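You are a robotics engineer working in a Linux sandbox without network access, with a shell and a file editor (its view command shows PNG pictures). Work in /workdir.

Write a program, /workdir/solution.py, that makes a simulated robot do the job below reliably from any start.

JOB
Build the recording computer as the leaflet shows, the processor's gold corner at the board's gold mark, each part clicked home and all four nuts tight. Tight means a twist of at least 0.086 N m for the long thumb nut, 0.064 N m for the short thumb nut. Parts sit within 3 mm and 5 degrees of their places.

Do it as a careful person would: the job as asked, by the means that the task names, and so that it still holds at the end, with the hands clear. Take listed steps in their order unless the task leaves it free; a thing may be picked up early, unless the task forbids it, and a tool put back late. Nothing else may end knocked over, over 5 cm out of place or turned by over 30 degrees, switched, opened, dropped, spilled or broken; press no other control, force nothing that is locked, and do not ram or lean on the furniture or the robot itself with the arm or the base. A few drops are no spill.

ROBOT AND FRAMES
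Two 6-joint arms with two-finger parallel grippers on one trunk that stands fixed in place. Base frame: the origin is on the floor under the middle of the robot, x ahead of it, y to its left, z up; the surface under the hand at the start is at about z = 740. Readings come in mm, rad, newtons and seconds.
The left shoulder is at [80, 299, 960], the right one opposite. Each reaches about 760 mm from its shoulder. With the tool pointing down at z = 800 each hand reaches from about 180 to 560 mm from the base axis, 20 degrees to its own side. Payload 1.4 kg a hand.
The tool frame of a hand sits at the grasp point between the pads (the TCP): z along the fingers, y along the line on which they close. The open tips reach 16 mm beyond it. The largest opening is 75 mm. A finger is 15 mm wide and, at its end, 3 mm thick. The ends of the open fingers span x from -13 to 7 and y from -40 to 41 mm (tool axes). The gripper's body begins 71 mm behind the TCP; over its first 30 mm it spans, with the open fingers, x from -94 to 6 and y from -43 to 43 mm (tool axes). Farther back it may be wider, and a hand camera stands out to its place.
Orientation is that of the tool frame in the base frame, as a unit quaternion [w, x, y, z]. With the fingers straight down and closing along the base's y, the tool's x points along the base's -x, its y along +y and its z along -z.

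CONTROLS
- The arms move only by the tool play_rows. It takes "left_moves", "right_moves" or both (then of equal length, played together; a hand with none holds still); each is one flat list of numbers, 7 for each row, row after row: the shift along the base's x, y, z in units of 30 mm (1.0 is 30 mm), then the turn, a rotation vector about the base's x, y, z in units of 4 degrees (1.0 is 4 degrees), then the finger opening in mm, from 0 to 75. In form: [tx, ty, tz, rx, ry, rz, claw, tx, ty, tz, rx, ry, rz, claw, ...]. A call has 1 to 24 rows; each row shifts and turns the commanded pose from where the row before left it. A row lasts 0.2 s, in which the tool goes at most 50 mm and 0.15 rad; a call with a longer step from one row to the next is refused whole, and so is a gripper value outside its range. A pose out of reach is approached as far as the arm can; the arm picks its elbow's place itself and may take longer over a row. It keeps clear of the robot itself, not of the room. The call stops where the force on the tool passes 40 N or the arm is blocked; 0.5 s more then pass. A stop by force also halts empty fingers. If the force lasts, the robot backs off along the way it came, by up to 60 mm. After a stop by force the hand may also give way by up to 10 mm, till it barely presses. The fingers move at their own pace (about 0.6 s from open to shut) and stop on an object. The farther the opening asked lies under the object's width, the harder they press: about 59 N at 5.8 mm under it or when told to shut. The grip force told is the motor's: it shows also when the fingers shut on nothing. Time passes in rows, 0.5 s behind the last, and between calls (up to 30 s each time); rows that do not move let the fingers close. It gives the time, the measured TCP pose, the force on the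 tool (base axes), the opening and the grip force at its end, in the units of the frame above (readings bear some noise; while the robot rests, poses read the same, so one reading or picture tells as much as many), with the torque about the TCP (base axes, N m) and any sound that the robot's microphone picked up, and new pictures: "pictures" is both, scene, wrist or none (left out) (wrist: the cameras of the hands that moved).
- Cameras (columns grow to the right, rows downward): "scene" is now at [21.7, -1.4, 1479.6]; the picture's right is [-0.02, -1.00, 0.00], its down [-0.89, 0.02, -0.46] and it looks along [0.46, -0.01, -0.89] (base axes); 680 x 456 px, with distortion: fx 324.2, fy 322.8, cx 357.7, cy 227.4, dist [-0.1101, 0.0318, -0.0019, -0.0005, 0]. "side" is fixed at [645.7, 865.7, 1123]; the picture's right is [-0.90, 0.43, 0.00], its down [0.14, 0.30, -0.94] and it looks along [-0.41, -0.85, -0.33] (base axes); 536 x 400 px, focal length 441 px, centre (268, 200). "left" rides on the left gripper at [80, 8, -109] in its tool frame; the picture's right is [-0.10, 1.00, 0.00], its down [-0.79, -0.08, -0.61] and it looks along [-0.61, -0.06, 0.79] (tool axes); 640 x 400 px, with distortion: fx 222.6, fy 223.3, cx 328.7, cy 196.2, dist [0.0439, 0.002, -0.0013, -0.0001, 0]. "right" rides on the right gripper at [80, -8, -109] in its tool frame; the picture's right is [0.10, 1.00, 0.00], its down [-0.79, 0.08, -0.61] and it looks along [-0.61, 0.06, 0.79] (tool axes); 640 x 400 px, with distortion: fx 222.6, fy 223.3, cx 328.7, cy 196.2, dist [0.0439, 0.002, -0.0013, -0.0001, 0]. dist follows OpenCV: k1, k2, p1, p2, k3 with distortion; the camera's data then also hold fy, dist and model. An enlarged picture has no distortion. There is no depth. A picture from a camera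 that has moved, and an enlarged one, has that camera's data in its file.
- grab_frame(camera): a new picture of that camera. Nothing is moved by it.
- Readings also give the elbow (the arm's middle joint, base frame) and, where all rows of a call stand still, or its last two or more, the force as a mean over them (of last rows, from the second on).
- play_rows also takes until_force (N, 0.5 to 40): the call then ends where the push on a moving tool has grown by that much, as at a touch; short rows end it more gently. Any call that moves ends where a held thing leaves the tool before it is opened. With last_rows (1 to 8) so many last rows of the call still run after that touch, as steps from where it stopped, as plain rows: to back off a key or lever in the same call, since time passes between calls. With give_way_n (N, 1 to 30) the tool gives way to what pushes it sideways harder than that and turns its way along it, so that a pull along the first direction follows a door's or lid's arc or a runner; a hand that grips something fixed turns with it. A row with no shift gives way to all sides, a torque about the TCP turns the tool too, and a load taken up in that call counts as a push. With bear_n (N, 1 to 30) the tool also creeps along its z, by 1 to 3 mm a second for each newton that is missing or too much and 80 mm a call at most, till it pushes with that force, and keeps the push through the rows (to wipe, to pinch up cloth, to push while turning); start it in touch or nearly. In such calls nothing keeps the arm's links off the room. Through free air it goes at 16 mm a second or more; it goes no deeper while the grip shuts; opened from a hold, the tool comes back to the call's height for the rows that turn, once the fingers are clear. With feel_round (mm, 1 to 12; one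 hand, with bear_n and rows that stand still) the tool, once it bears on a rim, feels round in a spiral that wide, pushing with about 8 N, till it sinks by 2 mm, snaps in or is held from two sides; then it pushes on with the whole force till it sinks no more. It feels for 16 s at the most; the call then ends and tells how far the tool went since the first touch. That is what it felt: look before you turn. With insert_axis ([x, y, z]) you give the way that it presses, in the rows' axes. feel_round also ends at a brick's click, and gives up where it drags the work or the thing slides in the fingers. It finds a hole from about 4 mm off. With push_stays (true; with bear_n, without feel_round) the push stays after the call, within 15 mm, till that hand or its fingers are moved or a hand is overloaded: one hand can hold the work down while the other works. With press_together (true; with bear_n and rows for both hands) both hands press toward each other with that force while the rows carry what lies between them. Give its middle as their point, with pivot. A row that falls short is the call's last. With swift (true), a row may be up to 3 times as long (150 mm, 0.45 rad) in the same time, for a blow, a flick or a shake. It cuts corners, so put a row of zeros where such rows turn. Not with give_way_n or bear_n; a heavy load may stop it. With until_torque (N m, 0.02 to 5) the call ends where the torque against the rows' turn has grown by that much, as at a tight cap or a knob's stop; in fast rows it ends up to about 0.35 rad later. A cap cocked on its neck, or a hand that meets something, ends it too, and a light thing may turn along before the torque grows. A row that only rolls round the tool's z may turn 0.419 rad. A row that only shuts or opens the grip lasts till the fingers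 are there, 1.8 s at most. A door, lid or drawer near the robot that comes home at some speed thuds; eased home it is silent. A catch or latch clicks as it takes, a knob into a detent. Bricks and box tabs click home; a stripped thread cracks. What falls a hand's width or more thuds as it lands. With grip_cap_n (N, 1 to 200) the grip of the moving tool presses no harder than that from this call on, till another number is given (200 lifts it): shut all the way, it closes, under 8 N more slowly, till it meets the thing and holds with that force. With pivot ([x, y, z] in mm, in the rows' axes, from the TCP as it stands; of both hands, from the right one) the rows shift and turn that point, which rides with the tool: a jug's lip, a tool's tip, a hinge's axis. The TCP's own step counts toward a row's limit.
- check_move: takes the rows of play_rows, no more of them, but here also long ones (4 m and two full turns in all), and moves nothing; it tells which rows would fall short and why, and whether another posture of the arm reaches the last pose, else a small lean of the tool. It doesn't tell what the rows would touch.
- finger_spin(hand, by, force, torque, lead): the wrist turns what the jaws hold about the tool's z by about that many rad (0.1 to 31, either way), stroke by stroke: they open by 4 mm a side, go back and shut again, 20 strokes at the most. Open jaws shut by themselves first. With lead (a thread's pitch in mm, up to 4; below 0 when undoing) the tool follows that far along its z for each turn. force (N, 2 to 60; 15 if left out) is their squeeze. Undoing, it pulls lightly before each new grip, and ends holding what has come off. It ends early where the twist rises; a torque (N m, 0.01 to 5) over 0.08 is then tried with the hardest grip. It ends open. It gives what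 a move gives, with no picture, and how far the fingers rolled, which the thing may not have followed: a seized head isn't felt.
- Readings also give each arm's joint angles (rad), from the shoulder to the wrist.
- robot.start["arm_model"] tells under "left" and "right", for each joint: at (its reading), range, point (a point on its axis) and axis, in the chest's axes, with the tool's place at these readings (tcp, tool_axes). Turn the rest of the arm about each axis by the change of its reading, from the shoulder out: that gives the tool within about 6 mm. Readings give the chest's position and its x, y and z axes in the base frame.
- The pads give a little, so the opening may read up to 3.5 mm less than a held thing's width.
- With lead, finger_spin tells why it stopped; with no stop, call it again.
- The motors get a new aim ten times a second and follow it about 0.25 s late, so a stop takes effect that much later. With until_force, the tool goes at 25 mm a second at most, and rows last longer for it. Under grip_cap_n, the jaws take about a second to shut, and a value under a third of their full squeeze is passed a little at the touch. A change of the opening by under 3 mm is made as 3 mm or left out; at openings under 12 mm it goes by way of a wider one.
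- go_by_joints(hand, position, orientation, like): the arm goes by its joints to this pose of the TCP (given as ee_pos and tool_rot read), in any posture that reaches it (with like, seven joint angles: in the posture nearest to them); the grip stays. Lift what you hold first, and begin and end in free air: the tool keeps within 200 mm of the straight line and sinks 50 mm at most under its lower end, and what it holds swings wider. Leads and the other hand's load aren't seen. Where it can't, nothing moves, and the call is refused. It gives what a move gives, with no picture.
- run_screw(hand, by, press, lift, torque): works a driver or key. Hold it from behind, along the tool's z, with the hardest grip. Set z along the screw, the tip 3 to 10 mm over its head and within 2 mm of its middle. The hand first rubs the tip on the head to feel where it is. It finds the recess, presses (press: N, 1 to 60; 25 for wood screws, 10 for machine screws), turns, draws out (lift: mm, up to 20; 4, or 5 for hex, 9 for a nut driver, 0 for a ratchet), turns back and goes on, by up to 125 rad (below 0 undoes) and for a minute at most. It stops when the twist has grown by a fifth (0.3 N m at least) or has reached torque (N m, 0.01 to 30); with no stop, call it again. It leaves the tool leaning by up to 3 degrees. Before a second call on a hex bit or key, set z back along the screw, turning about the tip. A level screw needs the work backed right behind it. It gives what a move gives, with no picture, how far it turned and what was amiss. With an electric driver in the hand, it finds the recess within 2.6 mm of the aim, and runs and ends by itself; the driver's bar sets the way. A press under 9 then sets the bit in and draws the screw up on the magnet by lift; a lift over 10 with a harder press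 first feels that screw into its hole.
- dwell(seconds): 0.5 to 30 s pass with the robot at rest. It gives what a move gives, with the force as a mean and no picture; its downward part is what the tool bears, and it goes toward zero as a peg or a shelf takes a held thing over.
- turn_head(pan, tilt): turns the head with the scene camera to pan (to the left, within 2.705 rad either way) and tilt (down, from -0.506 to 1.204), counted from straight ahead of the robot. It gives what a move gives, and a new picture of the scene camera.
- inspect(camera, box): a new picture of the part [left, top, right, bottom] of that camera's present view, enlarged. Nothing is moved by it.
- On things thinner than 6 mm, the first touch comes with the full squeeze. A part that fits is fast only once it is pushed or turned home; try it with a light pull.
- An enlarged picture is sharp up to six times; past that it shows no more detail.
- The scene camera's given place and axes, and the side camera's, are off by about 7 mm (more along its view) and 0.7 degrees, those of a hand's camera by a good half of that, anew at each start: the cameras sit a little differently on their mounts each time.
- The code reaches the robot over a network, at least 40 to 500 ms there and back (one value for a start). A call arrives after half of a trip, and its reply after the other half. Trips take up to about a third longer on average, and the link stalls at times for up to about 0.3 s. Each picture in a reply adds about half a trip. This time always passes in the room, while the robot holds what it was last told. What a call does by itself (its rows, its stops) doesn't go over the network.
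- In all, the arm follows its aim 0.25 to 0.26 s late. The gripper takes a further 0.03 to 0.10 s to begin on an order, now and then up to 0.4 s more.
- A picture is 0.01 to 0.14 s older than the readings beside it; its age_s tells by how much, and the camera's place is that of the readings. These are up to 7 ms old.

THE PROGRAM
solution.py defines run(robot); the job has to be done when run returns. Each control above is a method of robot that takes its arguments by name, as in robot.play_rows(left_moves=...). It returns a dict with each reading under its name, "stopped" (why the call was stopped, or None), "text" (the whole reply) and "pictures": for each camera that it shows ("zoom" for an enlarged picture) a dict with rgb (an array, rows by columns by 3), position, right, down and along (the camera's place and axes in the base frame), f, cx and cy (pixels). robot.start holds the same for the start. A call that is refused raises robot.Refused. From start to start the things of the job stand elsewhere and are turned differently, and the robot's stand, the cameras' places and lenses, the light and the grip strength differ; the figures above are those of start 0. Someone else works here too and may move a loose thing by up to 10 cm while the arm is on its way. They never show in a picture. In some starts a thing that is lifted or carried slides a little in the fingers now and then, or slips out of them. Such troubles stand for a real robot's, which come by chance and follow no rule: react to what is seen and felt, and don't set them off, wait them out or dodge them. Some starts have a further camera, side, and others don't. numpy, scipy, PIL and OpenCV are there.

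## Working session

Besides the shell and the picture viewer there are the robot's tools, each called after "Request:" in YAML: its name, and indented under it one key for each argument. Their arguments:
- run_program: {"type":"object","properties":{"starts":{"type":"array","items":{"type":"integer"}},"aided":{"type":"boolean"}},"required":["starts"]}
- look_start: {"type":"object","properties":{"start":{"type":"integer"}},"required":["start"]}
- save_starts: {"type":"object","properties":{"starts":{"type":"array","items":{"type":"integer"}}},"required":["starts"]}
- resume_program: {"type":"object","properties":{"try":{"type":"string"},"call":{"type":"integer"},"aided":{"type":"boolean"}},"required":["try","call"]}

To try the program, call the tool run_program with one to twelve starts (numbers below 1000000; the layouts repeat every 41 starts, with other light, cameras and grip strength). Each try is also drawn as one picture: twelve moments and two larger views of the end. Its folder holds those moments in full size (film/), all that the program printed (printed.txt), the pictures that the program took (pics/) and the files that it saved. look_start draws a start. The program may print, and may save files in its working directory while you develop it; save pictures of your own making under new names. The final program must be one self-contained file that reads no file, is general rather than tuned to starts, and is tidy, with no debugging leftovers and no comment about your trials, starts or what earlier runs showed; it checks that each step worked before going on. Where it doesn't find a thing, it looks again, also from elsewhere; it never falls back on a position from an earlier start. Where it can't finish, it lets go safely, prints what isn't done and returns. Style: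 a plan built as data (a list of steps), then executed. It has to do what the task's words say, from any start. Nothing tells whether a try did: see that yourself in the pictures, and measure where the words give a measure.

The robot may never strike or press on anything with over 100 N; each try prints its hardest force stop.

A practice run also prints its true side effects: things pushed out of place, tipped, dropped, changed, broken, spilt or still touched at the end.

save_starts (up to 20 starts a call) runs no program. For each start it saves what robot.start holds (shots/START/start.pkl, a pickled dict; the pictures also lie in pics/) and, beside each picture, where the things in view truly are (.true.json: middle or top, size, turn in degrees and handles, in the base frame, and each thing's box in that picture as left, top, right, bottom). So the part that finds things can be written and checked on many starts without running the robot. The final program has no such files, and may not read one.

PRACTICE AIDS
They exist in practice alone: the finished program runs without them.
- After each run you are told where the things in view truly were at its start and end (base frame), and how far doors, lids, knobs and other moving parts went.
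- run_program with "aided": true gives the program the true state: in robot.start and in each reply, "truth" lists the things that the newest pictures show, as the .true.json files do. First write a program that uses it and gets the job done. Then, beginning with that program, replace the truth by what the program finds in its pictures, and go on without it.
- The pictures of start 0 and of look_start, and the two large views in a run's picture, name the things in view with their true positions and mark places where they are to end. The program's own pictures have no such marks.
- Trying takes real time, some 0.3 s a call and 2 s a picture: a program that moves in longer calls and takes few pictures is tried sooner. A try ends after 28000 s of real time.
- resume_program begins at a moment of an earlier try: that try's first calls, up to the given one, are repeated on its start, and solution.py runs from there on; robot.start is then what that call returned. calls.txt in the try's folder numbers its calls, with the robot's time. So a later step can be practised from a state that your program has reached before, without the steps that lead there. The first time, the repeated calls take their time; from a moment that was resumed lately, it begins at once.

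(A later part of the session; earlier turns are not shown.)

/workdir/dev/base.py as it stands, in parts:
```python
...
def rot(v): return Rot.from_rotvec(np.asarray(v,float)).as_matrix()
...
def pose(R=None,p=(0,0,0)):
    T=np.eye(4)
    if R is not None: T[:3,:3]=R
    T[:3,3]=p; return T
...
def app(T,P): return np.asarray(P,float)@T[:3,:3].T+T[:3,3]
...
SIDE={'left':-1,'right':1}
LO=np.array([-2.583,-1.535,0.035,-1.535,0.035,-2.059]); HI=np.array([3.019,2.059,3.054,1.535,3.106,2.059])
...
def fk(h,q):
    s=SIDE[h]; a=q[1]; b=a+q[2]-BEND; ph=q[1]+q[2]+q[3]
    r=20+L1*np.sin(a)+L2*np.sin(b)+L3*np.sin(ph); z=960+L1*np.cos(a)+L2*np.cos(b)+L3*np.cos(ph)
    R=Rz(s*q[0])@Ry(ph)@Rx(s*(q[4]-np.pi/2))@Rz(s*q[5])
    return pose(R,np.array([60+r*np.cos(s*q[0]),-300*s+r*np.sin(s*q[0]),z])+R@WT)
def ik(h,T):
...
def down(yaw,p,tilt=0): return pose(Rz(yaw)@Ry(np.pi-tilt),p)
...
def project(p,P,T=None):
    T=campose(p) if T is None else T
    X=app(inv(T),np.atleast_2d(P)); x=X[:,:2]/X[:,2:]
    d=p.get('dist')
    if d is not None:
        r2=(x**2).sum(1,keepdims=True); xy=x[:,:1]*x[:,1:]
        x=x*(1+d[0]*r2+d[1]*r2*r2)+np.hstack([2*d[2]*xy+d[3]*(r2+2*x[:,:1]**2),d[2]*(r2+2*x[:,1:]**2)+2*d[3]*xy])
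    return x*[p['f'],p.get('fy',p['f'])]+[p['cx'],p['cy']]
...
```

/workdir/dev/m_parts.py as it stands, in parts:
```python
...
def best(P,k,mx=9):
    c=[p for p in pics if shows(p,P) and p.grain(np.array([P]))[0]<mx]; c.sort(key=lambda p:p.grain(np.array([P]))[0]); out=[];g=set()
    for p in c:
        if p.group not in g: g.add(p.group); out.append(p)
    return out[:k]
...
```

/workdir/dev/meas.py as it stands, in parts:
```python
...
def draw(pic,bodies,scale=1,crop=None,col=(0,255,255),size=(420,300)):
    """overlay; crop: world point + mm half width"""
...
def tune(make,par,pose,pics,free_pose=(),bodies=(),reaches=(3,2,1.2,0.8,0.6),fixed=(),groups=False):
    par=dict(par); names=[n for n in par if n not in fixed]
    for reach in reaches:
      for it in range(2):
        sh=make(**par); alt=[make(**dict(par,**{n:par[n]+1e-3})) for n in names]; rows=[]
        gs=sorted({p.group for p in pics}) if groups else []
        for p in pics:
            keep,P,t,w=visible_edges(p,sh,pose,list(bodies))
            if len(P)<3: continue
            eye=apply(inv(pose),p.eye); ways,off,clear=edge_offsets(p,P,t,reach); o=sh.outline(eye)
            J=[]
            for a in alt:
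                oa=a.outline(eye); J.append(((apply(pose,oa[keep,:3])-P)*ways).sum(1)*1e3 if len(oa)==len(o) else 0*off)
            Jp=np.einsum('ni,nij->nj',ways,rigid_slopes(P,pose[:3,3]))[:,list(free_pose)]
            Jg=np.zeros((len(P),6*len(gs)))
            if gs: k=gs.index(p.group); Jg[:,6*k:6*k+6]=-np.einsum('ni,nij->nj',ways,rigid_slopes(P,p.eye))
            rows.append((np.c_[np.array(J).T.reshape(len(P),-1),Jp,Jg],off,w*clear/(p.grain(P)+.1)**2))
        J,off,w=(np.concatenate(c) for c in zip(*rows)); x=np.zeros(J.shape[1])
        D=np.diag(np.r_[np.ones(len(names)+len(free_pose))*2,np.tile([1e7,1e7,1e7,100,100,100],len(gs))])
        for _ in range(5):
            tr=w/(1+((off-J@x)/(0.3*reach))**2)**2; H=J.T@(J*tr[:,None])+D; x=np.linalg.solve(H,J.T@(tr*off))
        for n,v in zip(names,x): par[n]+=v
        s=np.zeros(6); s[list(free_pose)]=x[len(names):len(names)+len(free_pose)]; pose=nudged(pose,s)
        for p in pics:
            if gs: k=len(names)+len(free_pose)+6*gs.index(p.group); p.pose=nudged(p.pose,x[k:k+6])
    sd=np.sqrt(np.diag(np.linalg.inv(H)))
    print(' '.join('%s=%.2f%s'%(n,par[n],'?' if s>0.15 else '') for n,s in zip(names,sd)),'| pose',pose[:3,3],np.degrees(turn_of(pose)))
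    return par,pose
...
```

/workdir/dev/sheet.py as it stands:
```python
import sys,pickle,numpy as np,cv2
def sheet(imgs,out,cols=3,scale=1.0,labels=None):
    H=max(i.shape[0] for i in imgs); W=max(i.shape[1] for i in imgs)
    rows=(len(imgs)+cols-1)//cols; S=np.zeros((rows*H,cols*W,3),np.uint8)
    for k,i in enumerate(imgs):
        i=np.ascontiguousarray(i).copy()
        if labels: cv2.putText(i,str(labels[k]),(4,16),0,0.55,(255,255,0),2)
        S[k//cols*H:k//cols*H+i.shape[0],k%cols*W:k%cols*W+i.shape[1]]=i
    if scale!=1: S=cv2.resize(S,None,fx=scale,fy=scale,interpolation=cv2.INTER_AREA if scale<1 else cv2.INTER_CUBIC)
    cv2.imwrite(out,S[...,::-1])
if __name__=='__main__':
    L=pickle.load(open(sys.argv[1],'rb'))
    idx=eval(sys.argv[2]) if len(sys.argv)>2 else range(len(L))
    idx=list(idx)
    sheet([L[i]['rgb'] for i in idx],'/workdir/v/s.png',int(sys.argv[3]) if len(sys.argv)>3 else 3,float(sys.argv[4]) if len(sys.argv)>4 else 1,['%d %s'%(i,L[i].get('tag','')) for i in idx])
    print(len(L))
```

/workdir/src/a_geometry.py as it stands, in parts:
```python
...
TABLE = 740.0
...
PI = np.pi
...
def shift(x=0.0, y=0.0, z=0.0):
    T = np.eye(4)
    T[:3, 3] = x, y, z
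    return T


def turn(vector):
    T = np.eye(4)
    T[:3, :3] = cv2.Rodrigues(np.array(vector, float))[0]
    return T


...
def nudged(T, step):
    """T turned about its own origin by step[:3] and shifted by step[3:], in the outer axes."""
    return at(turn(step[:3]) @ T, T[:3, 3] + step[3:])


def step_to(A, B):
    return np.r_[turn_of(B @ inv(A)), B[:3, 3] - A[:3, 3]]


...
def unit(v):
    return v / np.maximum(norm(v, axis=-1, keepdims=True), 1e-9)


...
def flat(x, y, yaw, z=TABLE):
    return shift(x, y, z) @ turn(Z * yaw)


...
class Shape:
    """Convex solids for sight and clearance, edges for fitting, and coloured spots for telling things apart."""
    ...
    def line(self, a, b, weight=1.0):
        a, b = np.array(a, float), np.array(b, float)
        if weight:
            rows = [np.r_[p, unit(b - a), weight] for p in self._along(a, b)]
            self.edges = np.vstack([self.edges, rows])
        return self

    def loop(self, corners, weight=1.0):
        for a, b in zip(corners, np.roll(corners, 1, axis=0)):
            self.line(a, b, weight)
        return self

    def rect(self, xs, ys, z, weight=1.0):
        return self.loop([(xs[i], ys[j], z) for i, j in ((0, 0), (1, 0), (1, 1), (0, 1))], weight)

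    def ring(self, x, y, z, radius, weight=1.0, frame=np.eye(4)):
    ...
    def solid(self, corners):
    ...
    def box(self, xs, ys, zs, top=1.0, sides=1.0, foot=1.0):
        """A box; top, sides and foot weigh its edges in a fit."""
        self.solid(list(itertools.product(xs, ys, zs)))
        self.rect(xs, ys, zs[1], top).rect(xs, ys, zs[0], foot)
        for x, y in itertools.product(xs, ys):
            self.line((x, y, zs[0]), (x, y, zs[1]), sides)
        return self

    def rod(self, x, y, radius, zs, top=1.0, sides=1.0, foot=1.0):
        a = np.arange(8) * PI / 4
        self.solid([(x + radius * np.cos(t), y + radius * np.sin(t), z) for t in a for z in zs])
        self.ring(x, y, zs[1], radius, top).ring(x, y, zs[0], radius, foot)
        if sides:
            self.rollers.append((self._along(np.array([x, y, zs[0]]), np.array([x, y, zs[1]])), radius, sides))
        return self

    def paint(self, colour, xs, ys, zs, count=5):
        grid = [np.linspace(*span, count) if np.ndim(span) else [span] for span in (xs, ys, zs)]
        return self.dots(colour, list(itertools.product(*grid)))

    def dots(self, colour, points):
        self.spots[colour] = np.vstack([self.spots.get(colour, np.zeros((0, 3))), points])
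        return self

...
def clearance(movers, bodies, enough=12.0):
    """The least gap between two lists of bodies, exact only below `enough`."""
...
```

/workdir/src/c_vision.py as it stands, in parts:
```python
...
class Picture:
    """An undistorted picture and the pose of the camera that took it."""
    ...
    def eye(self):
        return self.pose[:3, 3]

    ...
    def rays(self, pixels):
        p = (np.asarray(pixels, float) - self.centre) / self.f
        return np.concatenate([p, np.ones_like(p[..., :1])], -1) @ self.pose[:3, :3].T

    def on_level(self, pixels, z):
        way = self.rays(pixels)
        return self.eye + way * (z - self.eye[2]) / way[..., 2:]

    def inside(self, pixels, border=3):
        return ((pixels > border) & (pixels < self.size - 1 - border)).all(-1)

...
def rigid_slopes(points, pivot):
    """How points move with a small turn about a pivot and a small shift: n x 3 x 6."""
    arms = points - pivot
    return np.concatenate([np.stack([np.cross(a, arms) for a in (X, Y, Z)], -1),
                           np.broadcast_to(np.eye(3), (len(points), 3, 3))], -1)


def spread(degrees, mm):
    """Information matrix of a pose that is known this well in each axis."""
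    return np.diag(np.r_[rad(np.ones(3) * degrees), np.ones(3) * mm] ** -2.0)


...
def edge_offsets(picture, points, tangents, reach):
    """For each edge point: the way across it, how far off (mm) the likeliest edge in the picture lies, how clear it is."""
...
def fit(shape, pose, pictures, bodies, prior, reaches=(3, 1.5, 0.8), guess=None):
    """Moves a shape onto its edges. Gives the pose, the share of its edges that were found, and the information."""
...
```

View /workdir/v/s.png

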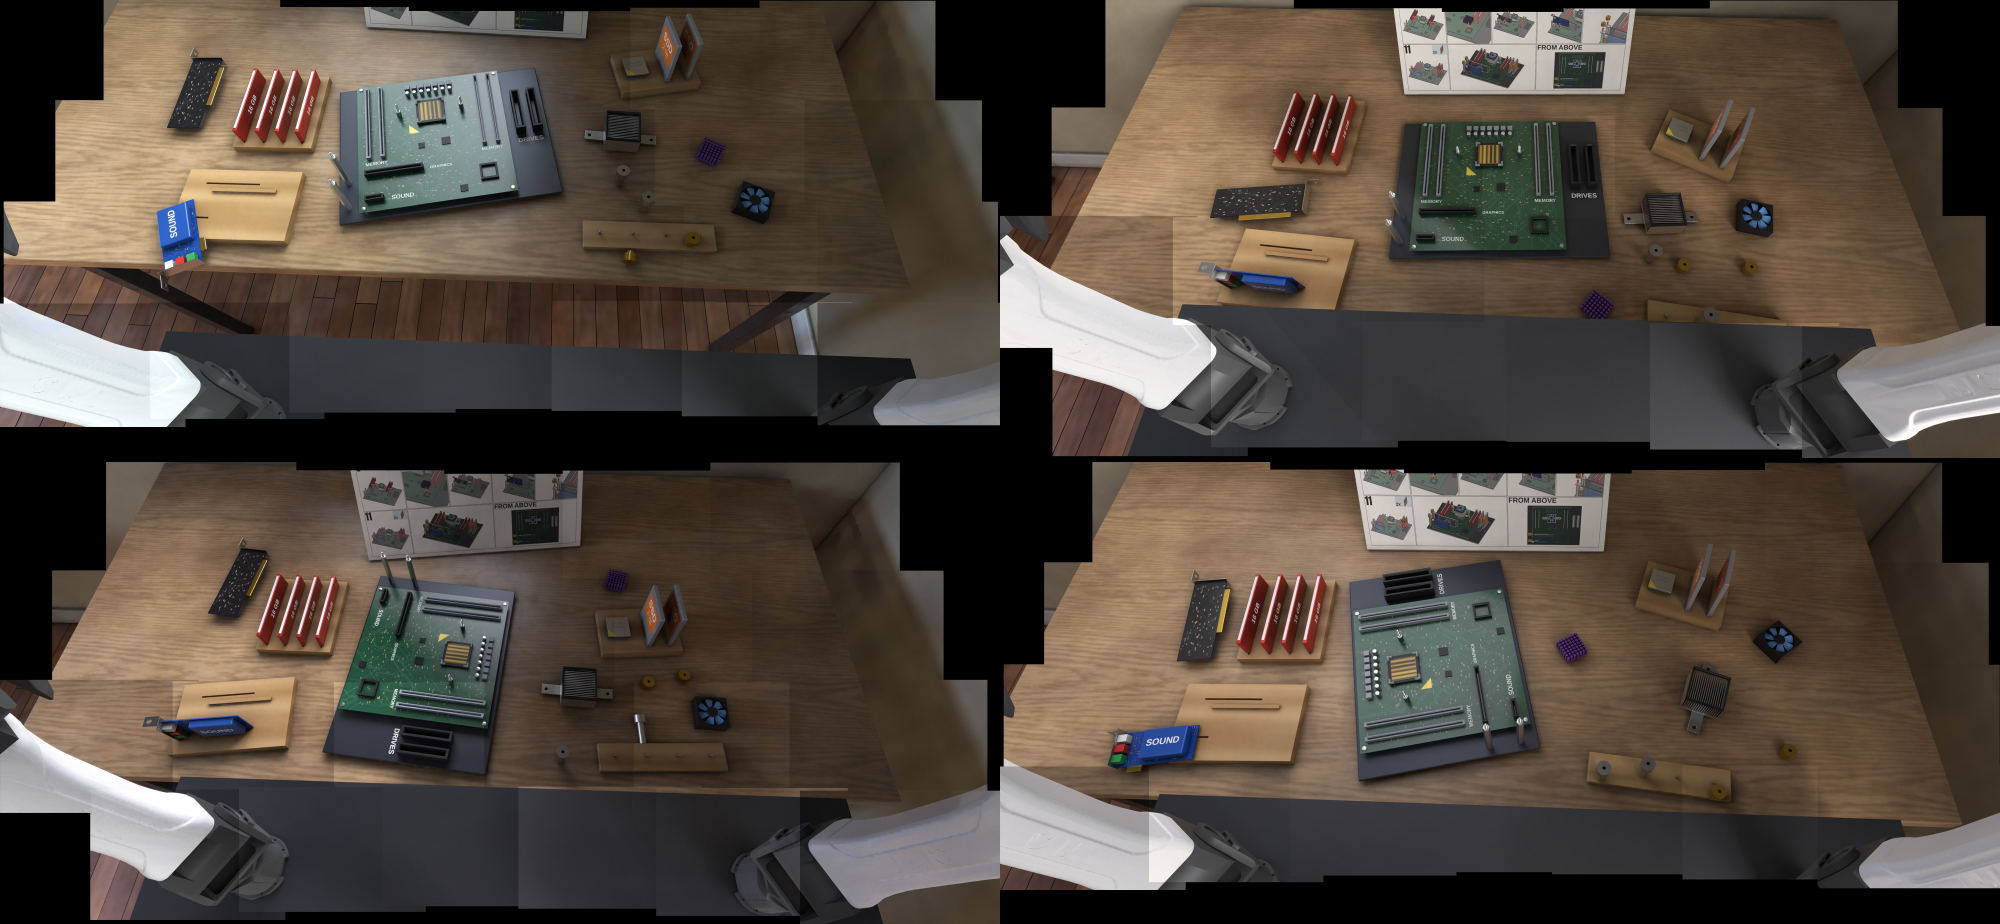

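```bash
cd /workdir/dev; cat > t1.py <<'E'
from meas import *
ims=[]
for s in (14,):
    L=pickle.load(open('/workdir/runs/009_start%d/log.pkl'%s,'rb'))
    ims+=[(255*(q['rgb']/255.)**0.6).astype(np.uint8) for q in L if q['tag'][0]=='w']; print([q['width'] for q in L if q['tag'][0]=='w'])
sheet(ims,'/workdir/v/s.png',3,0.8)
E
python3 t1.py; cat m_grip.py
```

```text
[75.0, 40.1, 12.0, 75.0, 40.1, 12.0]
from meas import *
pics,BW=pickle.load(open('world0.pkl','rb')); L=pickle.load(open('../runs/007_start0/log.pkl','rb')); out=pickle.load(open('loc7.pkl','rb')); SIDE=pickle.load(open('side0.pkl','rb'))
M=nudged(inv(L[1]['tcp'])@Picture(L[1]).told,np.r_[rad([-0.07,0.22,0.29]),6.45,-3.3,-2.7])
ims=[]
for k,(i,F) in enumerate(((1,axes(Y,-Z,-X)),(4,axes(X,-Z,Y,(0,20,0))),(10,axes(Y,-Z,-X)))):
    T=out[i][1]@inv(M); p=Picture(L[i+2],SIDE); print(apply(inv(T),p.eye),L[i]['width'])
    ims.append(plane(p,T@F,(-60,60) if k!=1 else (-90,30),(-25,85),5,0.6))
    if k<2: ims.append(plane(Picture(L[i+1],SIDE),T@F,(-120,120),(-25,195),2.5,0.6,20))
bay=[p for p in pics if shows(p,apply(BW,(158,28,30))) and p.grain(apply(BW,[(158,28,30)]))[0]<0.8]
print([(p.run,p.i) for p in bay])
sheet(ims,'/workdir/v/s.png',3,1)
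sheet([plane(p,BW@shift(0,0,32.6),(130,188),(-22,78),5,0.5) for p in bay[:6]],'/workdir/v/t.png',6,1)
```

View /workdir/v/s.png

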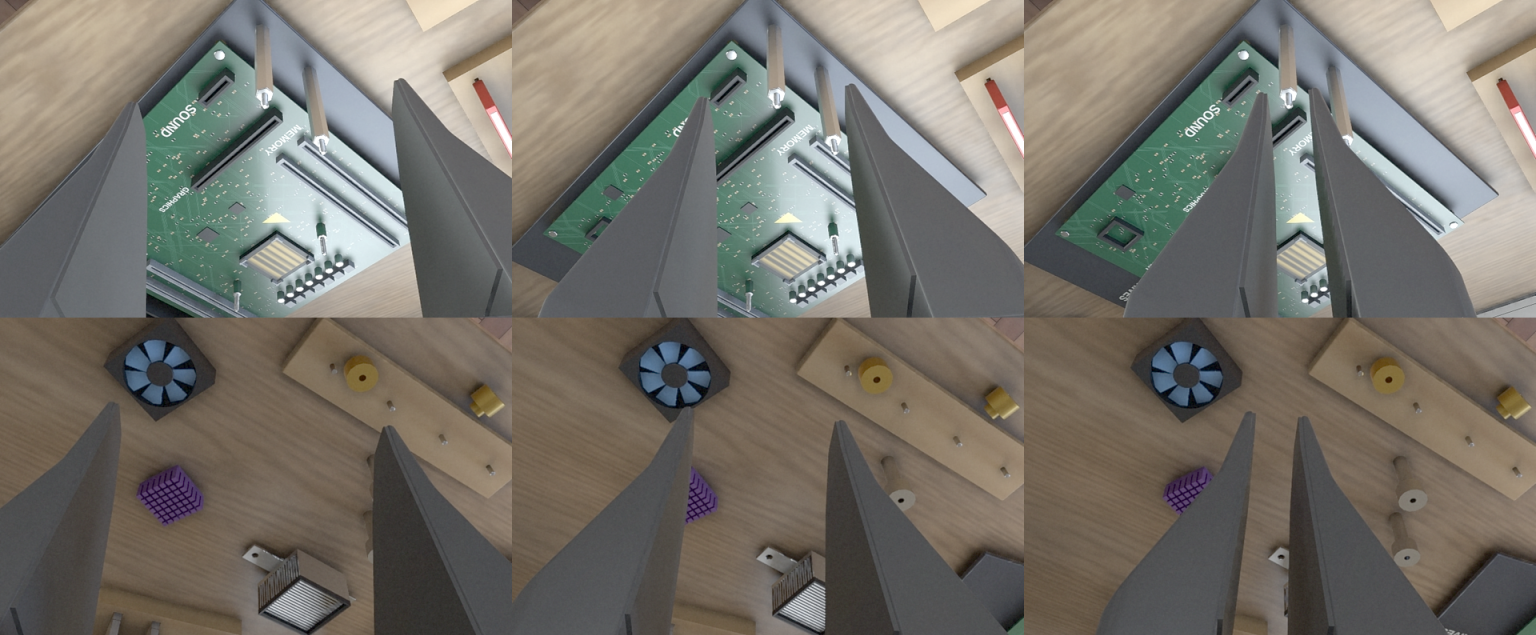

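```bash
cd /workdir/dev; cat > m_finger.py <<'E'
from meas import *
import glob
pics=[]
for f in sorted(glob.glob('/workdir/runs/009_start*/log.pkl')+glob.glob('/workdir/runs/008_start[23]/log.pkl')):
    for q in pickle.load(open(f,'rb')):
        if q['tag'] in('w75','w40'):
            p=Picture(q); p.pose=p.nom=inv(q['tcp'])@p.told; p.w=round(q['width']); p.group=(f,q['cam']); pics.append(p)
ZO=[15.5,5,-4,-10,-16,-24]; ZB=[14,4,-6]
par=dict(xf=4.5,zt=16.5,xb=-7,**{'t%d'%i:v for i,v in enumerate([3,4.2,5.5,6.5,9,12.5])},**{'b%d'%i:v for i,v in enumerate([-10,-20,-31])})
def make(w,xf,zt,xb,**k):
    s=Shape(1.)
    for sg in (1,-1):
        o=[(xf,sg*(w/2+k['t%d'%i]),z) for i,z in enumerate(ZO)]; b=[(xb,sg*w/2,zt)]+[(k['b%d'%i],sg*w/2,z) for i,z in enumerate(ZB)]
        for c in (o,b,[(xf,sg*w/2,zt),(xb,sg*w/2,zt)]):
            for a,d in zip(c,c[1:]):
                a,d=np.array(a),np.array(d); s.edges=np.vstack([s.edges]+[np.r_[a+(d-a)*u,unit(d-a),1] for u in np.linspace(.1,.9,8)])
        s.edges=np.vstack([s.edges]+[np.r_[xf,sg*(w/2+y),zt,0,1,0,2] for y in (.8,1.2,1.6,2)])
    return s
groups=sorted({p.group for p in pics}); names=list(par)
# coarse: search shift maximizing edge support
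for g in groups:
    P=[p for p in pics if p.group==g]; best=None
    for dx in (-8,-4,0,4,8):
      for dy in (-6,-2,2,6):
        T=shift(dx,dy,0); tot=0
        for p in P: p.pose=P[0].nom
        for p in P+P[:1]: T,sh,_=fit(make(p.w,**par),T,[p],[],spread(0.4,5),(3,1.5) if tot==0 else (1.5,),guess=np.eye(4)); tot+=sh
        if best is None or tot>best[0]: best=(tot,T)
    for p in P: p.pose=inv(best[1])@P[0].nom; p.nom=P[0].nom
for reach in (2,1.5,1,0.7,0.7,0.5,0.5):
    n=len(names); N=n+6*len(groups); rows=[]
    S={w:[make(w,**par).edges]+[make(w,**dict(par,**{k:par[k]+1e-3})).edges for k in names] for w in (75,40)}
    for p in pics:
        E=S[p.w]; ok=p.inside(p.project(E[0][:,:3])); P=E[0][ok,:3]; ways,off,clear=edge_offsets(p,P,E[0][ok,3:6],reach)
        J=np.zeros((len(P),N)); J[:,:n]=np.array([((e[ok,:3]-P)*ways).sum(1)*1e3 for e in E[1:]]).T; k=n+6*groups.index(p.group)
        J[:,k:k+6]=-np.einsum('ni,nij->nj',ways,rigid_slopes(P,p.eye)); rows.append((J,off,clear*E[0][ok,6]))
    J,off,w=(np.concatenate(c) for c in zip(*rows)); x=np.zeros(N)
    D=np.r_[np.ones(n)*0.01,np.tile(np.diag(spread(0.4,4)),len(groups))]; x0=np.r_[np.zeros(n),np.concatenate([step_to(p.pose,p.nom) for g in groups for p in [q for q in pics if q.group==g][:1]])]
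    for _ in range(4):
        tr=w/(1+((off-J@x)/(0.3*reach))**2)**2/0.3**2; x=np.linalg.solve(J.T@(J*tr[:,None])+np.diag(D),J.T@(tr*off)+D*x0)
    for k,v in zip(names,x): par[k]+=v
    for p in pics: k=n+6*groups.index(p.group); p.pose=nudged(p.pose,x[k:k+6])
    print(reach,np.median(abs(off-J@x)),{k:round(float(v),2) for k,v in par.items()})
E=np.array([step_to(p.nom,p.pose) for p in pics[::2]]); E[:,:3]=np.degrees(E[:,:3]); print(E.mean(0),E.std(0),abs(E).max(0))
sheet([draw(p,[(make(p.w,**par),np.eye(4))]) for p in pics[:36:6]],'/workdir/v/s.png',3,0.8)
E
time python3 m_finger.py
```

```text
2 0.03709524252906352 {'xf': 6.31, 'zt': 16.33, 'xb': -4.66, 't0': 2.94, 't1': 4.77, 't2': 6.35, 't3': 7.43, 't4': 9.7, 't5': 13.14, 'b0': -6.95, 'b1': -15.91, 'b2': -20.49}
1.5 0.03242747920501119 {'xf': 6.4, 'zt': 16.74, 'xb': -4.5, 't0': 3.04, 't1': 4.9, 't2': 6.48, 't3': 7.55, 't4': 9.91, 't5': 13.32, 'b0': -7.28, 'b1': -16.25, 'b2': -22.45}
1 0.03185140070526661 {'xf': 6.38, 'zt': 16.97, 'xb': -4.56, 't0': 3.07, 't1': 4.93, 't2': 6.5, 't3': 7.59, 't4': 10.01, 't5': 13.38, 'b0': -7.47, 'b1': -16.54, 'b2': -22.91}
0.7 0.03258046125190612 {'xf': 6.35, 'zt': 17.09, 'xb': -4.59, 't0': 3.08, 't1': 4.93, 't2': 6.51, 't3': 7.61, 't4': 10.05, 't5': 13.41, 'b0': -7.6, 'b1': -16.65, 'b2': -22.99}
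0.7 0.032185245907302956 {'xf': 6.35, 'zt': 17.13, 'xb': -4.59, 't0': 3.08, 't1': 4.94, 't2': 6.52, 't3': 7.62, 't4': 10.06, 't5': 13.42, 'b0': -7.63, 'b1': -16.68, 'b2': -23.01}
0.5 0.030680179569708345 {'xf': 6.32, 'zt': 17.14, 'xb': -4.62, 't0': 3.07, 't1': 4.93, 't2': 6.51, 't3': 7.62, 't4': 10.06, 't5': 13.42, 'b0': -7.67, 'b1': -16.72, 'b2': -23.03}
0.5 0.030891539392278566 {'xf': 6.32, 'zt': 17.15, 'xb': -4.61, 't0': 3.06, 't1': 4.93, 't2': 6.51, 't3': 7.62, 't4': 10.06, 't5': 13.42, 'b0': -7.69, 'b1': -16.72, 'b2': -23.03}
[-0.02  0.08  0.03  0.   -0.25  1.21] [0.19 0.19 0.18 3.36 2.86 3.9 ] [0.52 0.46 0.41 8.17 7.43 8.54]
real	0m24.916s
user	0m25.226s
sys	0m0.307s
```

View /workdir/v/s.png

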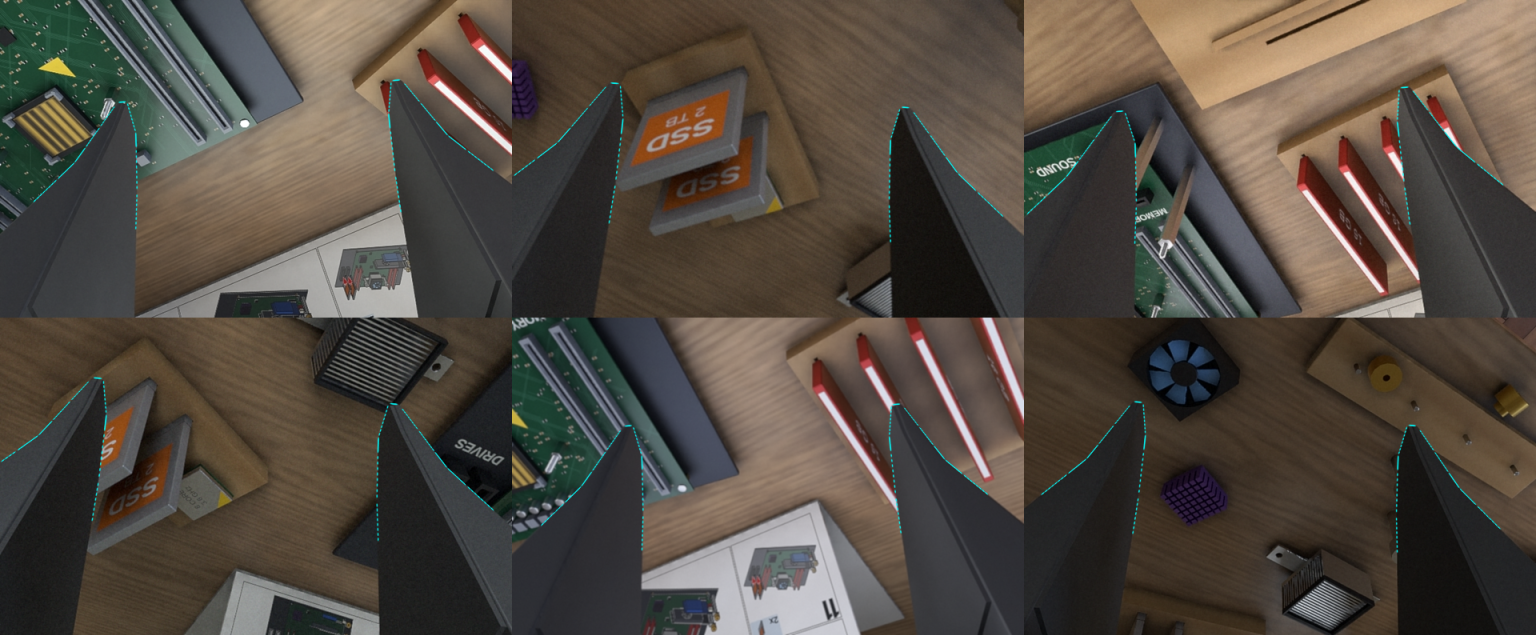

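```bash
cd /workdir; sed -n 20,24p runs/007_start0/calls.txt | cut -c1-400; cd dev; cat > t1.py <<'E'
import pickle,numpy as np
from base import *
np.set_printoptions(precision=2,suppress=True,linewidth=170)
L=[q for q in pickle.load(open('/workdir/runs/007_start0/log.pkl','rb')) if q['tag'] in('cal','small')]
def grav(h,q):
    def U(q):
        a=q[1]; b=a+q[2]-0.24; T=fk(h,q); ph=q[1]+q[2]+q[3]
        z1=264*np.cos(a); z2=z1+252*np.cos(b); z3=z2+74*np.cos(ph)
        return 9.81e-3*(1.47*z1/2+0.98*(z1+z2)/2+0.47*(z2+z3)/2+0.4*z3+0.9*app(T,[-42,0,-95])[2])
    return np.array([-(U(q+1e-4*e)-U(q))/1e-4 for e in np.eye(6)])
rng=np.random.default_rng(0); k=0
for h,c in (('right',[370,-110,920]),('left',[370,200,920])):
    n=0; C=[];R=[]
    while n<30:
        T=pose(rot([rng.normal()*0.3,rng.normal()*0.3,0]))@down(rng.uniform(-1.7,1.7)+0.5*SIDE[h],[0,0,0]); T[:3,3]=np.array(c)+rng.uniform(-1,1,3)*[120,130,25]
        q=ik(h,T)
        if q is None or (np.minimum(q-LO,HI-q)<0.05).any() or T[2,2]>-0.85: continue
        C.append(q); R.append(L[k]['q']); k+=1; n+=1
        if n%5==0:
            for j in range(3):
                C.append(ik(h,pose(rot(rng.normal(size=3)*0.015)@T[:3,:3],T[:3,3]+rng.normal(size=3)*4))); R.append(L[k]['q']); k+=1
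    C=np.array(C);R=np.array(R); E=(C-R)[1:]*1000; D=np.diff(R,axis=0); G=np.array([grav(h,q) for q in R])[1:]
    for j in range(6):
        m=abs(D[:,j])>0.04; A=np.c_[np.ones(len(D)),np.sign(D[:,j]),G[:,j]]; x=np.linalg.lstsq(A[m],E[m,j],rcond=None)[0]; print(h,j,x,(E[m,j]-A[m]@x).std(),'G',G[:,j].min().round(1),G[:,j].max().round(1))
    if h=='left':
        for i in range(3,16): print(np.round(np.diff(C,axis=0)[i]*1000),np.round(D[i]*1000),np.round(E[i]))
E
python3 t1.py
```

```text
20 20.4 s inspect
21 20.7 s inspect
22 21.0 s inspect
23 22.2 s play_rows
24 23.1 s play_rows
right 0 [ 1.42e+00  9.94e-01 -7.20e+10] 1.893020554994203 G -0.0 -0.0
right 1 [ 5.45  2.77 -0.96] 5.345065309050369 G 3.7 13.8
right 2 [-12.41  -0.15   3.33] 8.09554939860994 G 5.0 6.2
right 3 [-2.43  0.35 -5.28] 5.842821526403233 G -0.5 0.8
right 4 [-0.8   2.23 -7.87] 2.5148163344403147 G -0.3 0.3
right 5 [ -0.04   3.51 225.79] 3.1967235103337592 G -0.0 0.0
left 0 [5.17e+00 1.23e-02 1.54e+11] 2.6629881065938075 G -0.0 0.0
left 1 [-4.49  1.01  0.03] 3.4196587409761245 G 3.7 12.3
left 2 [-3.22 -0.22  2.01] 6.4092107210373 G 5.0 6.1
left 3 [-4.22  0.35 -1.73] 4.8771574129170085 G -0.5 0.7
left 4 [ 0.91  2.88 -4.09] 3.1739493433009693 G -0.3 0.3
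left 5 [  5.9    3.94 -86.31] 2.793505067290972 G -0.0 0.0
[-120.  384. -556.  358. -371. -130.] [-120.  387. -562.  358. -372. -123.] [ 2. -5. 11. -3. -2. -0.]
[  6.   4. -18.   8.  19.  12.] [  5.   5. -20.   7.  16.   8.] [ 3. -6. 13. -3.  1.  3.]
[  4.   8.  15.  -5. -17.  -3.] [ 3.  4. 16. -2. -9.  0.] [ 4. -2. 12. -5. -7.  1.]
[ 15. -31.  48. -34.   8.  31.] [ 18. -23.  40. -26.   3.  25.] [  1. -11.  20. -13.  -2.   7.]
[  252.  -166.   329.  -262.   619. -1278.] [  248.  -176.   346.  -274.   613. -1269.] [ 5. -1.  3. -1.  4. -2.]
[-836. -707.  672. -130. -834.  710.] [-836. -702.  670. -131. -827.  698.] [ 5. -6.  6.  0. -3. 10.]
[ 397.  252. -278.  169.  447. -841.] [ 399.  246. -276.  170.  445. -834.] [ 3. -0.  4. -1. -1.  3.]
[ 274.  286. -200. -487.  263.  330.] [ 266.  287. -199. -489.  253.  323.] [11. -2.  3.  0.  9. 10.]
[  10.  389. -504.  745. -621.  893.] [  19.  389. -504.  745. -608.  895.] [ 2. -2.  3.  0. -4.  8.]
[ -0. -20.  13.  -0.  -9.  -1.] [  2. -16.   9.   5.  -5.   2.] [-0. -5.  7. -5. -8.  5.]
[ -6.   3.  27.  -4. -19.  16.] [ -9.  -5.  36.  -7. -23.  17.] [ 3.  2. -2. -3. -4.  4.]
[  7.  16. -71.  24.  22. -20.] [ 10.  14. -68.  20.  14. -16.] [ 0.  4. -4.  1.  4. -0.]
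[ 178.   24. -151. -142.  414. -378.] [ 173.   35. -181. -121.  411. -382.] [  5.  -7.  26. -20.   7.   4.]
```

```bash
cd /workdir/dev; cat > t1.py <<'E'
from m_parts import *
L=pickle.load(open('/workdir/runs/009_start0/log.pkl','rb')); full=Picture([q for q in L if q['tag']=='full'][0])
S=pickle.load(open('/workdir/shots/0/start.pkl','rb'))['pictures']; side=Picture(S['side'],SIDE)
plate=Shape(6).box((-60,155),(-400,400),(875,893))
print(full.on_level([[125,303],[560,308]],893))
P=full.on_level([[306,150],[446,152]],740); print(P)
ims=[draw(full,[(plate,np.eye(4))],1.2),draw(side,[(plate,np.eye(4))],1.4)]
sheet(ims,'/workdir/v/s.png',2,1)
E
python3 t1.py
```

```text
[[ 146.41  465.65  893.  ]
 [ 160.14 -400.48  893.  ]]
[[ 696.45  184.74  740.  ]
 [ 700.39 -281.28  740.  ]]
```

View /workdir/v/s.png

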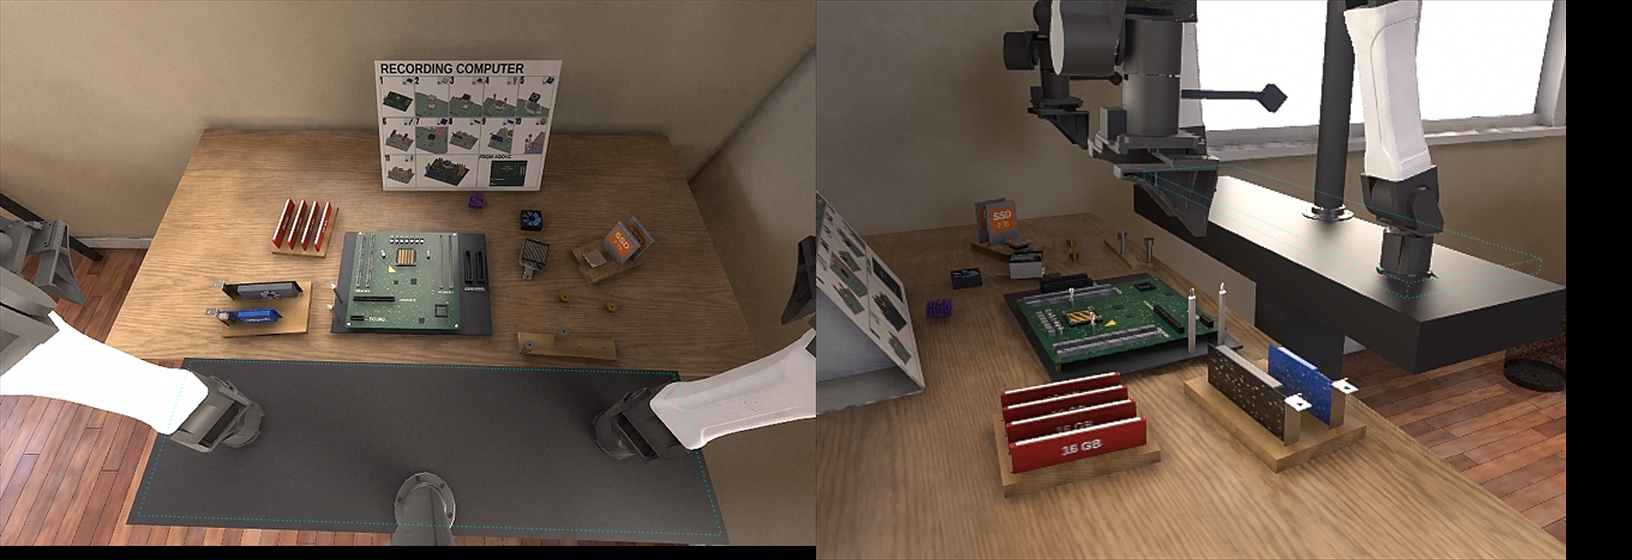

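```bash
cd /workdir/dev; cat > t1.py <<'E'
from m_parts import *
L=pickle.load(open('/workdir/runs/009_start0/log.pkl','rb')); full=Picture([q for q in L if q['tag']=='full'][0])
S=pickle.load(open('/workdir/shots/0/start.pkl','rb'))['pictures']; side=Picture(S['side'],SIDE)
def tri(a,b):
    a=np.array(a)/1.2; b=(np.array(b)-[816,0])/1.4
    u,v=full.rays(a),side.rays(b); t=np.linalg.lstsq(np.c_[u,-v],side.eye-full.eye,rcond=None)[0]; p,q=full.eye+u*t[0],side.eye+v*t[1]; return (p+q)/2,round(norm(p-q),1)
print(tri((184,358),(1419,321)),tri((678,371),(1135,180)))
print(side.on_level((np.array([[1419,321],[1135,180]])-[816,0])/1.4,893))
r=side.rays((np.array([1417,373])-[816,0])/1.4); print(side.eye+r*(155-side.eye[0])/r[0])
for b in ((1257,270),(1343,318)):
    r=side.rays((np.array(b)-[816,0])/1.4); print([ (side.eye+r*(x-side.eye[0])/r[0]).round() for x in (100,150)])
print('leaflet',tri((384,191),(924,389)),full.on_level(np.array([[384,191],[541,192]])/1.2,740))
for z in (950,1000,1050): print(full.on_level(np.array([[375,60],[562,61]])/1.2,z).round())
r=side.rays((np.array([818,195])-[816,0])/1.4); print(side.eye+r*(125-side.eye[1])/r[1])
E
python3 t1.py
```

```text
(array([164.86, 433.04, 862.31]), np.float64(1.9)) (array([ 164.38, -427.71,  867.74]), np.float64(0.9))
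[[ 222.63  485.26  893.  ]
 [ 212.13 -298.43  893.  ]]
[155.   430.02 796.96]
[array([100.,  -0., 777.]), array([150.,  80., 809.])]
[array([100., 235., 778.]), array([150., 294., 809.])]
leaflet (array([651.42, 134.45, 744.22]), np.float64(5.3)) [[ 658.36  134.72  740.  ]
 [ 666.49 -292.99  740.  ]]
[[ 903.  156.  950.]
 [ 912. -316.  950.]]
[[ 820.  141. 1000.]
 [ 828. -286. 1000.]]
[[ 737.  127. 1050.]
 [ 744. -256. 1050.]]
[720.75 125.   985.01]
```

```bash
cd /workdir
cat > src/b_models.py <<'E'
from a_geometry import *


# ---------------------------------------------------------------- the robot's own shapes

def pm(half, middle=0.0):
    return middle - half, middle + half


def finger_shape(side):
    """One finger, its inner face at y = 0."""
    shape = Shape(3.0)
    levels = ((16, -5, 3), (3, -17, 5.1), (-11, -33, 7.6), (-35, -72, 17), (-60, -100, 22))
    for pair in zip(levels, levels[1:]):
        shape.solid([(x, y, z) for z, back, thick in pair
                     for x, y in ((6.3, 0), (back, 0), (6.3, side * thick), (back, side * 0.6 * thick))])
    return shape


def finger_outline(opening):
    """The edges of both fingers that the hand's camera sees."""
    shape = Shape(1.0)
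    outer = ((3.06, 14.4), (4.93, 3.9), (6.5, -5.1), (7.6, -11.1), (10.06, -17.1), (13.4, -25.1))
    inner = ((6.3, 16), (-4.6, 16), (-7.7, 12.9), (-16.7, 2.9), (-23, -7.1))
    for side in (1, -1):
        y = side * opening / 2
        for chain in ([(6.3, y + side * t, z) for t, z in outer], [(x, y, z) for x, z in inner]):
            for a, b in zip(chain, chain[1:]):
                shape.line(a, b)
        shape.line((6.3, y + side * 0.4, 16), (6.3, y + side * 2.4, 16), 4)
    return shape


FINGERS = {side: finger_shape(side) for side in (1, -1)}
PALM = (Shape(8.0).box((-96, 8), pm(44), (-87, -58)).rod(-44, 0, 34, (-200, -85)).box((-85, 5), pm(40), (-280, -195))
        .box((-20, 70), pm(14), (-135, -115)).box((62, 100), pm(26), (-140, -104)))
TRUNK = Shape(15.0).box((-100, 165), pm(432), (798, 866)).box((-100, 115), pm(250), (600, 800))
TABLE_TOP = Shape(400.0).box((0, 1200), pm(1000), (TABLE - 200, TABLE))


def finger_bodies(tool, opening):
    return [(shape, tool @ shift(y=side * opening / 2)) for side, shape in FINGERS.items()]


def hand_bodies(tool, opening):
    return finger_bodies(tool, opening) + [(PALM, tool)]


# ---------------------------------------------------------------- the frame with its board; z = 0 is the table

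BOARD_TOP = 26.4
MEMORY_SLOTS = [(x, 41.8) for x in (-82, 82, -104, 104)]
STUDS = [(x, 50) for x in (-52, 52)]
POSTS = [(-141, -58.2), (-141, -103.1)]
BAYS = [(145, 30), (173, 30)]


def frame_shape():
    shape = Shape(4.0).box((-156, 192), pm(130), (8.6, 12.6), foot=0.3).box(pm(122), pm(122), (24.8, BOARD_TOP), foot=0.3)

    def socket(xs, ys, top):
        shape.box(xs, ys, (BOARD_TOP, top), foot=0.5)

    for x, y in MEMORY_SLOTS:
        socket(pm(3.47, x), pm(71, y), 32.4)
    socket((-110.5, -19.5), pm(4.04, -58), 37.4)
    socket((-110.5, -83), pm(4.04, -103), 37.4)
    socket(pm(14, 82), pm(14, -82), 31.4)
    socket(pm(23.5), pm(23.5, 50), 31.4)
    for x, y in STUDS:
        shape.rod(x, y, 3.6, (BOARD_TOP, 40), 0.3, 0.3, 0).rod(x, y, 2, (40, 57), 0.3, 0.3, 0)
    for x, y in POSTS:
        shape.rod(x, y, 4.6, (12.6, 91.3), 0.5, 0.3, 0).rod(x, y, 2, (91.3, 102), 0.5, 0.3, 0)
    for x, y in BAYS:
        shape.box(pm(8.1, x), pm(39.8, y), (12.6, 32.6))
    shape.box(pm(42), (84, 106), (BOARD_TOP, 37), 0, 0, 0)
    shape.paint("green", (-60, 60), (-115, -15), BOARD_TOP).paint("green", (-68, -30), (20, 80), BOARD_TOP, 3)
    return shape.paint("grey", (128, 186), (-124, -50), 12.6).paint("grey", (-152, -130), (-30, 124), 12.6)


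# ---------------------------------------------------------------- the parts; z = 0 is a part's lowest point

def processor_shape():
    shape = Shape(1.5).box(pm(20), pm(20), (0, 2), sides=0, foot=0.5).box(pm(19.1), pm(19.1), (2, 6.2), foot=0.3)
    shape.line((-5.1, -19.1, 6.2), (-19.1, -5.1, 6.2), 3)
    shape.dots("yellow", [(x - 17, y - 17, 6.2) for x in (0, 2, 4, 6) for y in (0, 2, 4, 6) if x + y < 8])
    return shape.paint("grey", (-5, 16), (-5, 16), 6.2)


def heat_sink_shape():
    shape = Shape().box(pm(60), pm(9), (4, 7), sides=0, foot=0.3).box(pm(28), pm(28), (7, 36.1), top=0.3)
    shape.box(pm(28), pm(28), (36.1, 41.1), foot=0).rect(pm(25.3), pm(25.3), 41.1).box(pm(18), pm(18), (0, 4), 0, 0, 0)
    for x in (-52, 52):
        shape.ring(x, 0, 7, 2.7).paint("grey", pm(4, 0.8 * x), pm(6), 7, 3)
    return shape.paint("grey", pm(23), pm(23), 41.1)


def fan_shape():
    shape = Shape().box(pm(25), pm(25), (0, 20)).ring(0, 0, 20, 23.4, 0.5)
    shape.dots("blue", [(r * np.cos(a), r * np.sin(a), 20) for r in (12, 16, 19) for a in np.arange(16) * PI / 8])
    return shape.dots("grey", [(x, y, 20) for x in (-22, 22) for y in (-22, 22)] + [(0, 0, 20)])


def chip_cooler_shape():
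    shape = Shape(2.0).box(pm(18), pm(18), (5.4, 21)).box(pm(10), pm(10), (0, 5.4), 0, 0, 0)
    return shape.paint("purple", pm(16), pm(16), 21, 7)


def nut_shape(height, colour):
    shape = Shape(1.5).rod(0, 0, 10, (height - 12, height), 1, 0.5, 0.4).rod(0, 0, 5.5, (0, height - 12), 0, 0.4, 0.5)
    shape.ring(0, 0, height, 2.25, 1.5).ring(0, 0, 0, 2.25, 1.5)
    around = [(np.cos(a), np.sin(a)) for a in np.arange(12) * PI / 6]
    rings = ((7, height), (4.5, height), (4, 0), (10, height - 6), (5.5, 0.5 * (height - 12)), (8, height - 12))
    return shape.dots(colour, [(r * c, r * s, z) for r, z in (rings if colour == "brass" else rings[:3]) for c, s in around])


def memory_shape():
    shape = Shape(3.0).box(pm(3.3), pm(65.2), (6.8, 38.8)).box(pm(0.8), pm(66.7), (0, 6.8), 0, 0.3, 0.3)
    shape.rect(pm(2.4), pm(60), 39).paint("grey", 0, pm(56), 39, 12)
    for x, ys in itertools.product((-3.3, 3.3), ((-61, -25), (25, 61))):
        shape.paint("red", x, ys, (16, 35), 4)
    return shape


def card_shape(length, tongue):
    """A card; x = 0 at the hole in its tab, y = 0 in its board."""
    shape = Shape(3.0).box((-7.8, 14.5), pm(8), (62.2, 63), 2, 0, 0).ring(0, 0, 63, 3).box((14.1, 15), (-14, 6.2), (9, 63))
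    return shape.box((15, length), pm(0.8), (8.5, 61), foot=0.7).box((32.7, tongue), pm(0.8), (0, 8.5), 0, 1, 1)


def graphics_shape():
    shape = card_shape(165, 119.3).box((43, 157), (-15.8, -0.8), (11, 58.5), 0.7, 0.7, 0.7)
    shape.paint("grey", (25, 158), 0.8, (15, 55), 7).paint("grey", (48, 152), -15.8, (15, 55), 7)
    return shape.paint("grey", (48, 152), (-12, -4), 58.5)


def sound_shape():
    shape = card_shape(127, 55.8).box((54, 118), (-11, -0.8), (15, 54), 0.6, 0.6, 0.6)
    shape.box((15, 29), (-11, -0.8), (14, 54), 0.4, 0.4, 0.4)
    shape.paint("blue", (25, 122), 0.8, (15, 55), 7).paint("blue", (58, 114), -11, (18, 51), 6)
    return shape.paint("blue", (58, 114), (-9, -3), 54)


def drive_shape():
    shape = Shape(3.0).box(pm(3.5), pm(35), (0, 100), foot=0.5)
    shape.loop([(-3.55, y, z) for y, z in ((-27.6, 39.5), (27.6, 39.5), (27.6, 88.5), (-27.6, 88.5))])
    for y in (-1, 1):
        shape.paint("orange", -3.5, pm(1.5, 24.5 * y), (43, 85), 4).paint("grey", -3.5, 31.5 * y, (30, 95))
    return shape.paint("orange", -3.5, pm(22), (42, 45), 4).paint("grey", 0, pm(30), 100, 8)


# ---------------------------------------------------------------- what else stands on the table

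def pin_board_shape():
    shape = Shape(4.0).box(pm(100), pm(22), (0, 10), foot=0.5)
    for x in (-75, -25, 25, 75):
        shape.rod(x, 0, 2, (10, 20), 0.2, 0, 0)
    return shape


def leaflet_shape():
    shape = Shape(6.0).solid([(x, y, z) for y in pm(215) for x, z in ((0, 0), (84, 312), (200, 0))])
    shape.loop([(-0.2, -215, 0.5), (-0.2, 215, 0.5), (83.8, 215, 312), (83.8, -215, 312)])
    return shape.paint("grey", 1, pm(205), 4, 24).paint("grey", 12, pm(205), 45, 24)
E
cat > dev/t1.py <<'E'
import sys,time; sys.path.insert(0,'/workdir/src'); t=time.time()
from b_models import *
for f in (frame_shape,processor_shape,heat_sink_shape,fan_shape,chip_cooler_shape,memory_shape,graphics_shape,sound_shape,drive_shape,leaflet_shape,pin_board_shape):
    s=f(); print(f.__name__,len(s.edges),len(s.wire),len(s.solids))
print(time.time()-t,len(PALM.wire),len(FINGERS[1].wire))
F=frame_shape(); t=time.time()
for i in range(20): c=clearance(hand_bodies(flat(0,50,0,50)@turn(Y*PI),42),[(F,np.eye(4))])
print(c,(time.time()-t)/20)
E
python3 dev/t1.py; cat shots/14/pics/000_scene.true.json | python3 -c "
import json,sys
for t in json.load(sys.stdin)['things']:
    if 'card' in t['name'] or 'nut' in t['name']: print(t)"
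```

```text
frame_shape 2392 3256 21
processor_shape 441 448 2
heat_sink_shape 644 784 4
fan_shape 250 200 1
chip_cooler_shape 176 284 2
memory_shape 406 428 2
graphics_shape 724 840 5
sound_shape 626 708 6
drive_shape 300 240 1
leaflet_shape 252 506 1
pin_board_shape 300 452 5
0.47359156608581543 576 479
2.6000000000000014 0.002881169319152832
{'name': 'long thumb nut', 'centre': [447.0, -130.0, 763.0], 'size': [20.0, 20.0, 46.0], 'yaw': -101.0, 'tilt': 0, 'foot_top_z': [740.0, 786.0]}
{'name': 'long thumb nut', 'centre': [402.0, -165.0, 763.0], 'size': [20.0, 20.0, 46.0], 'yaw': 142.0, 'tilt': 0, 'foot_top_z': [740.0, 786.0], 'box': [478, 261, 492, 278]}
{'name': 'graphics card', 'centre': [607.0, 601.0, 752.0], 'size': [173.0, 25.0, 63.0], 'yaw': -178.0, 'tilt': 90, 'foot_top_z': [740.0, 765.0], 'box': [164, 113, 209, 168]}
{'name': 'sound card', 'centre': [316.0, 529.0, 760.0], 'size': [135.0, 22.0, 63.0], 'yaw': 25.0, 'tilt': 90, 'foot_top_z': [749.0, 771.0], 'box': [141, 214, 174, 272]}
{'name': 'short thumb nut', 'centre': [319.0, -139.0, 749.0], 'size': [20.0, 20.0, 17.0], 'yaw': -98.0, 'tilt': 90, 'foot_top_z': [736.0, 762.0], 'box': [461, 302, 472, 314]}
{'name': 'short thumb nut', 'centre': [346.0, -231.0, 758.0], 'size': [20.0, 20.0, 17.0], 'yaw': 127.0, 'tilt': 0, 'foot_top_z': [750.0, 767.0], 'box': [508, 296, 520, 308]}
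```

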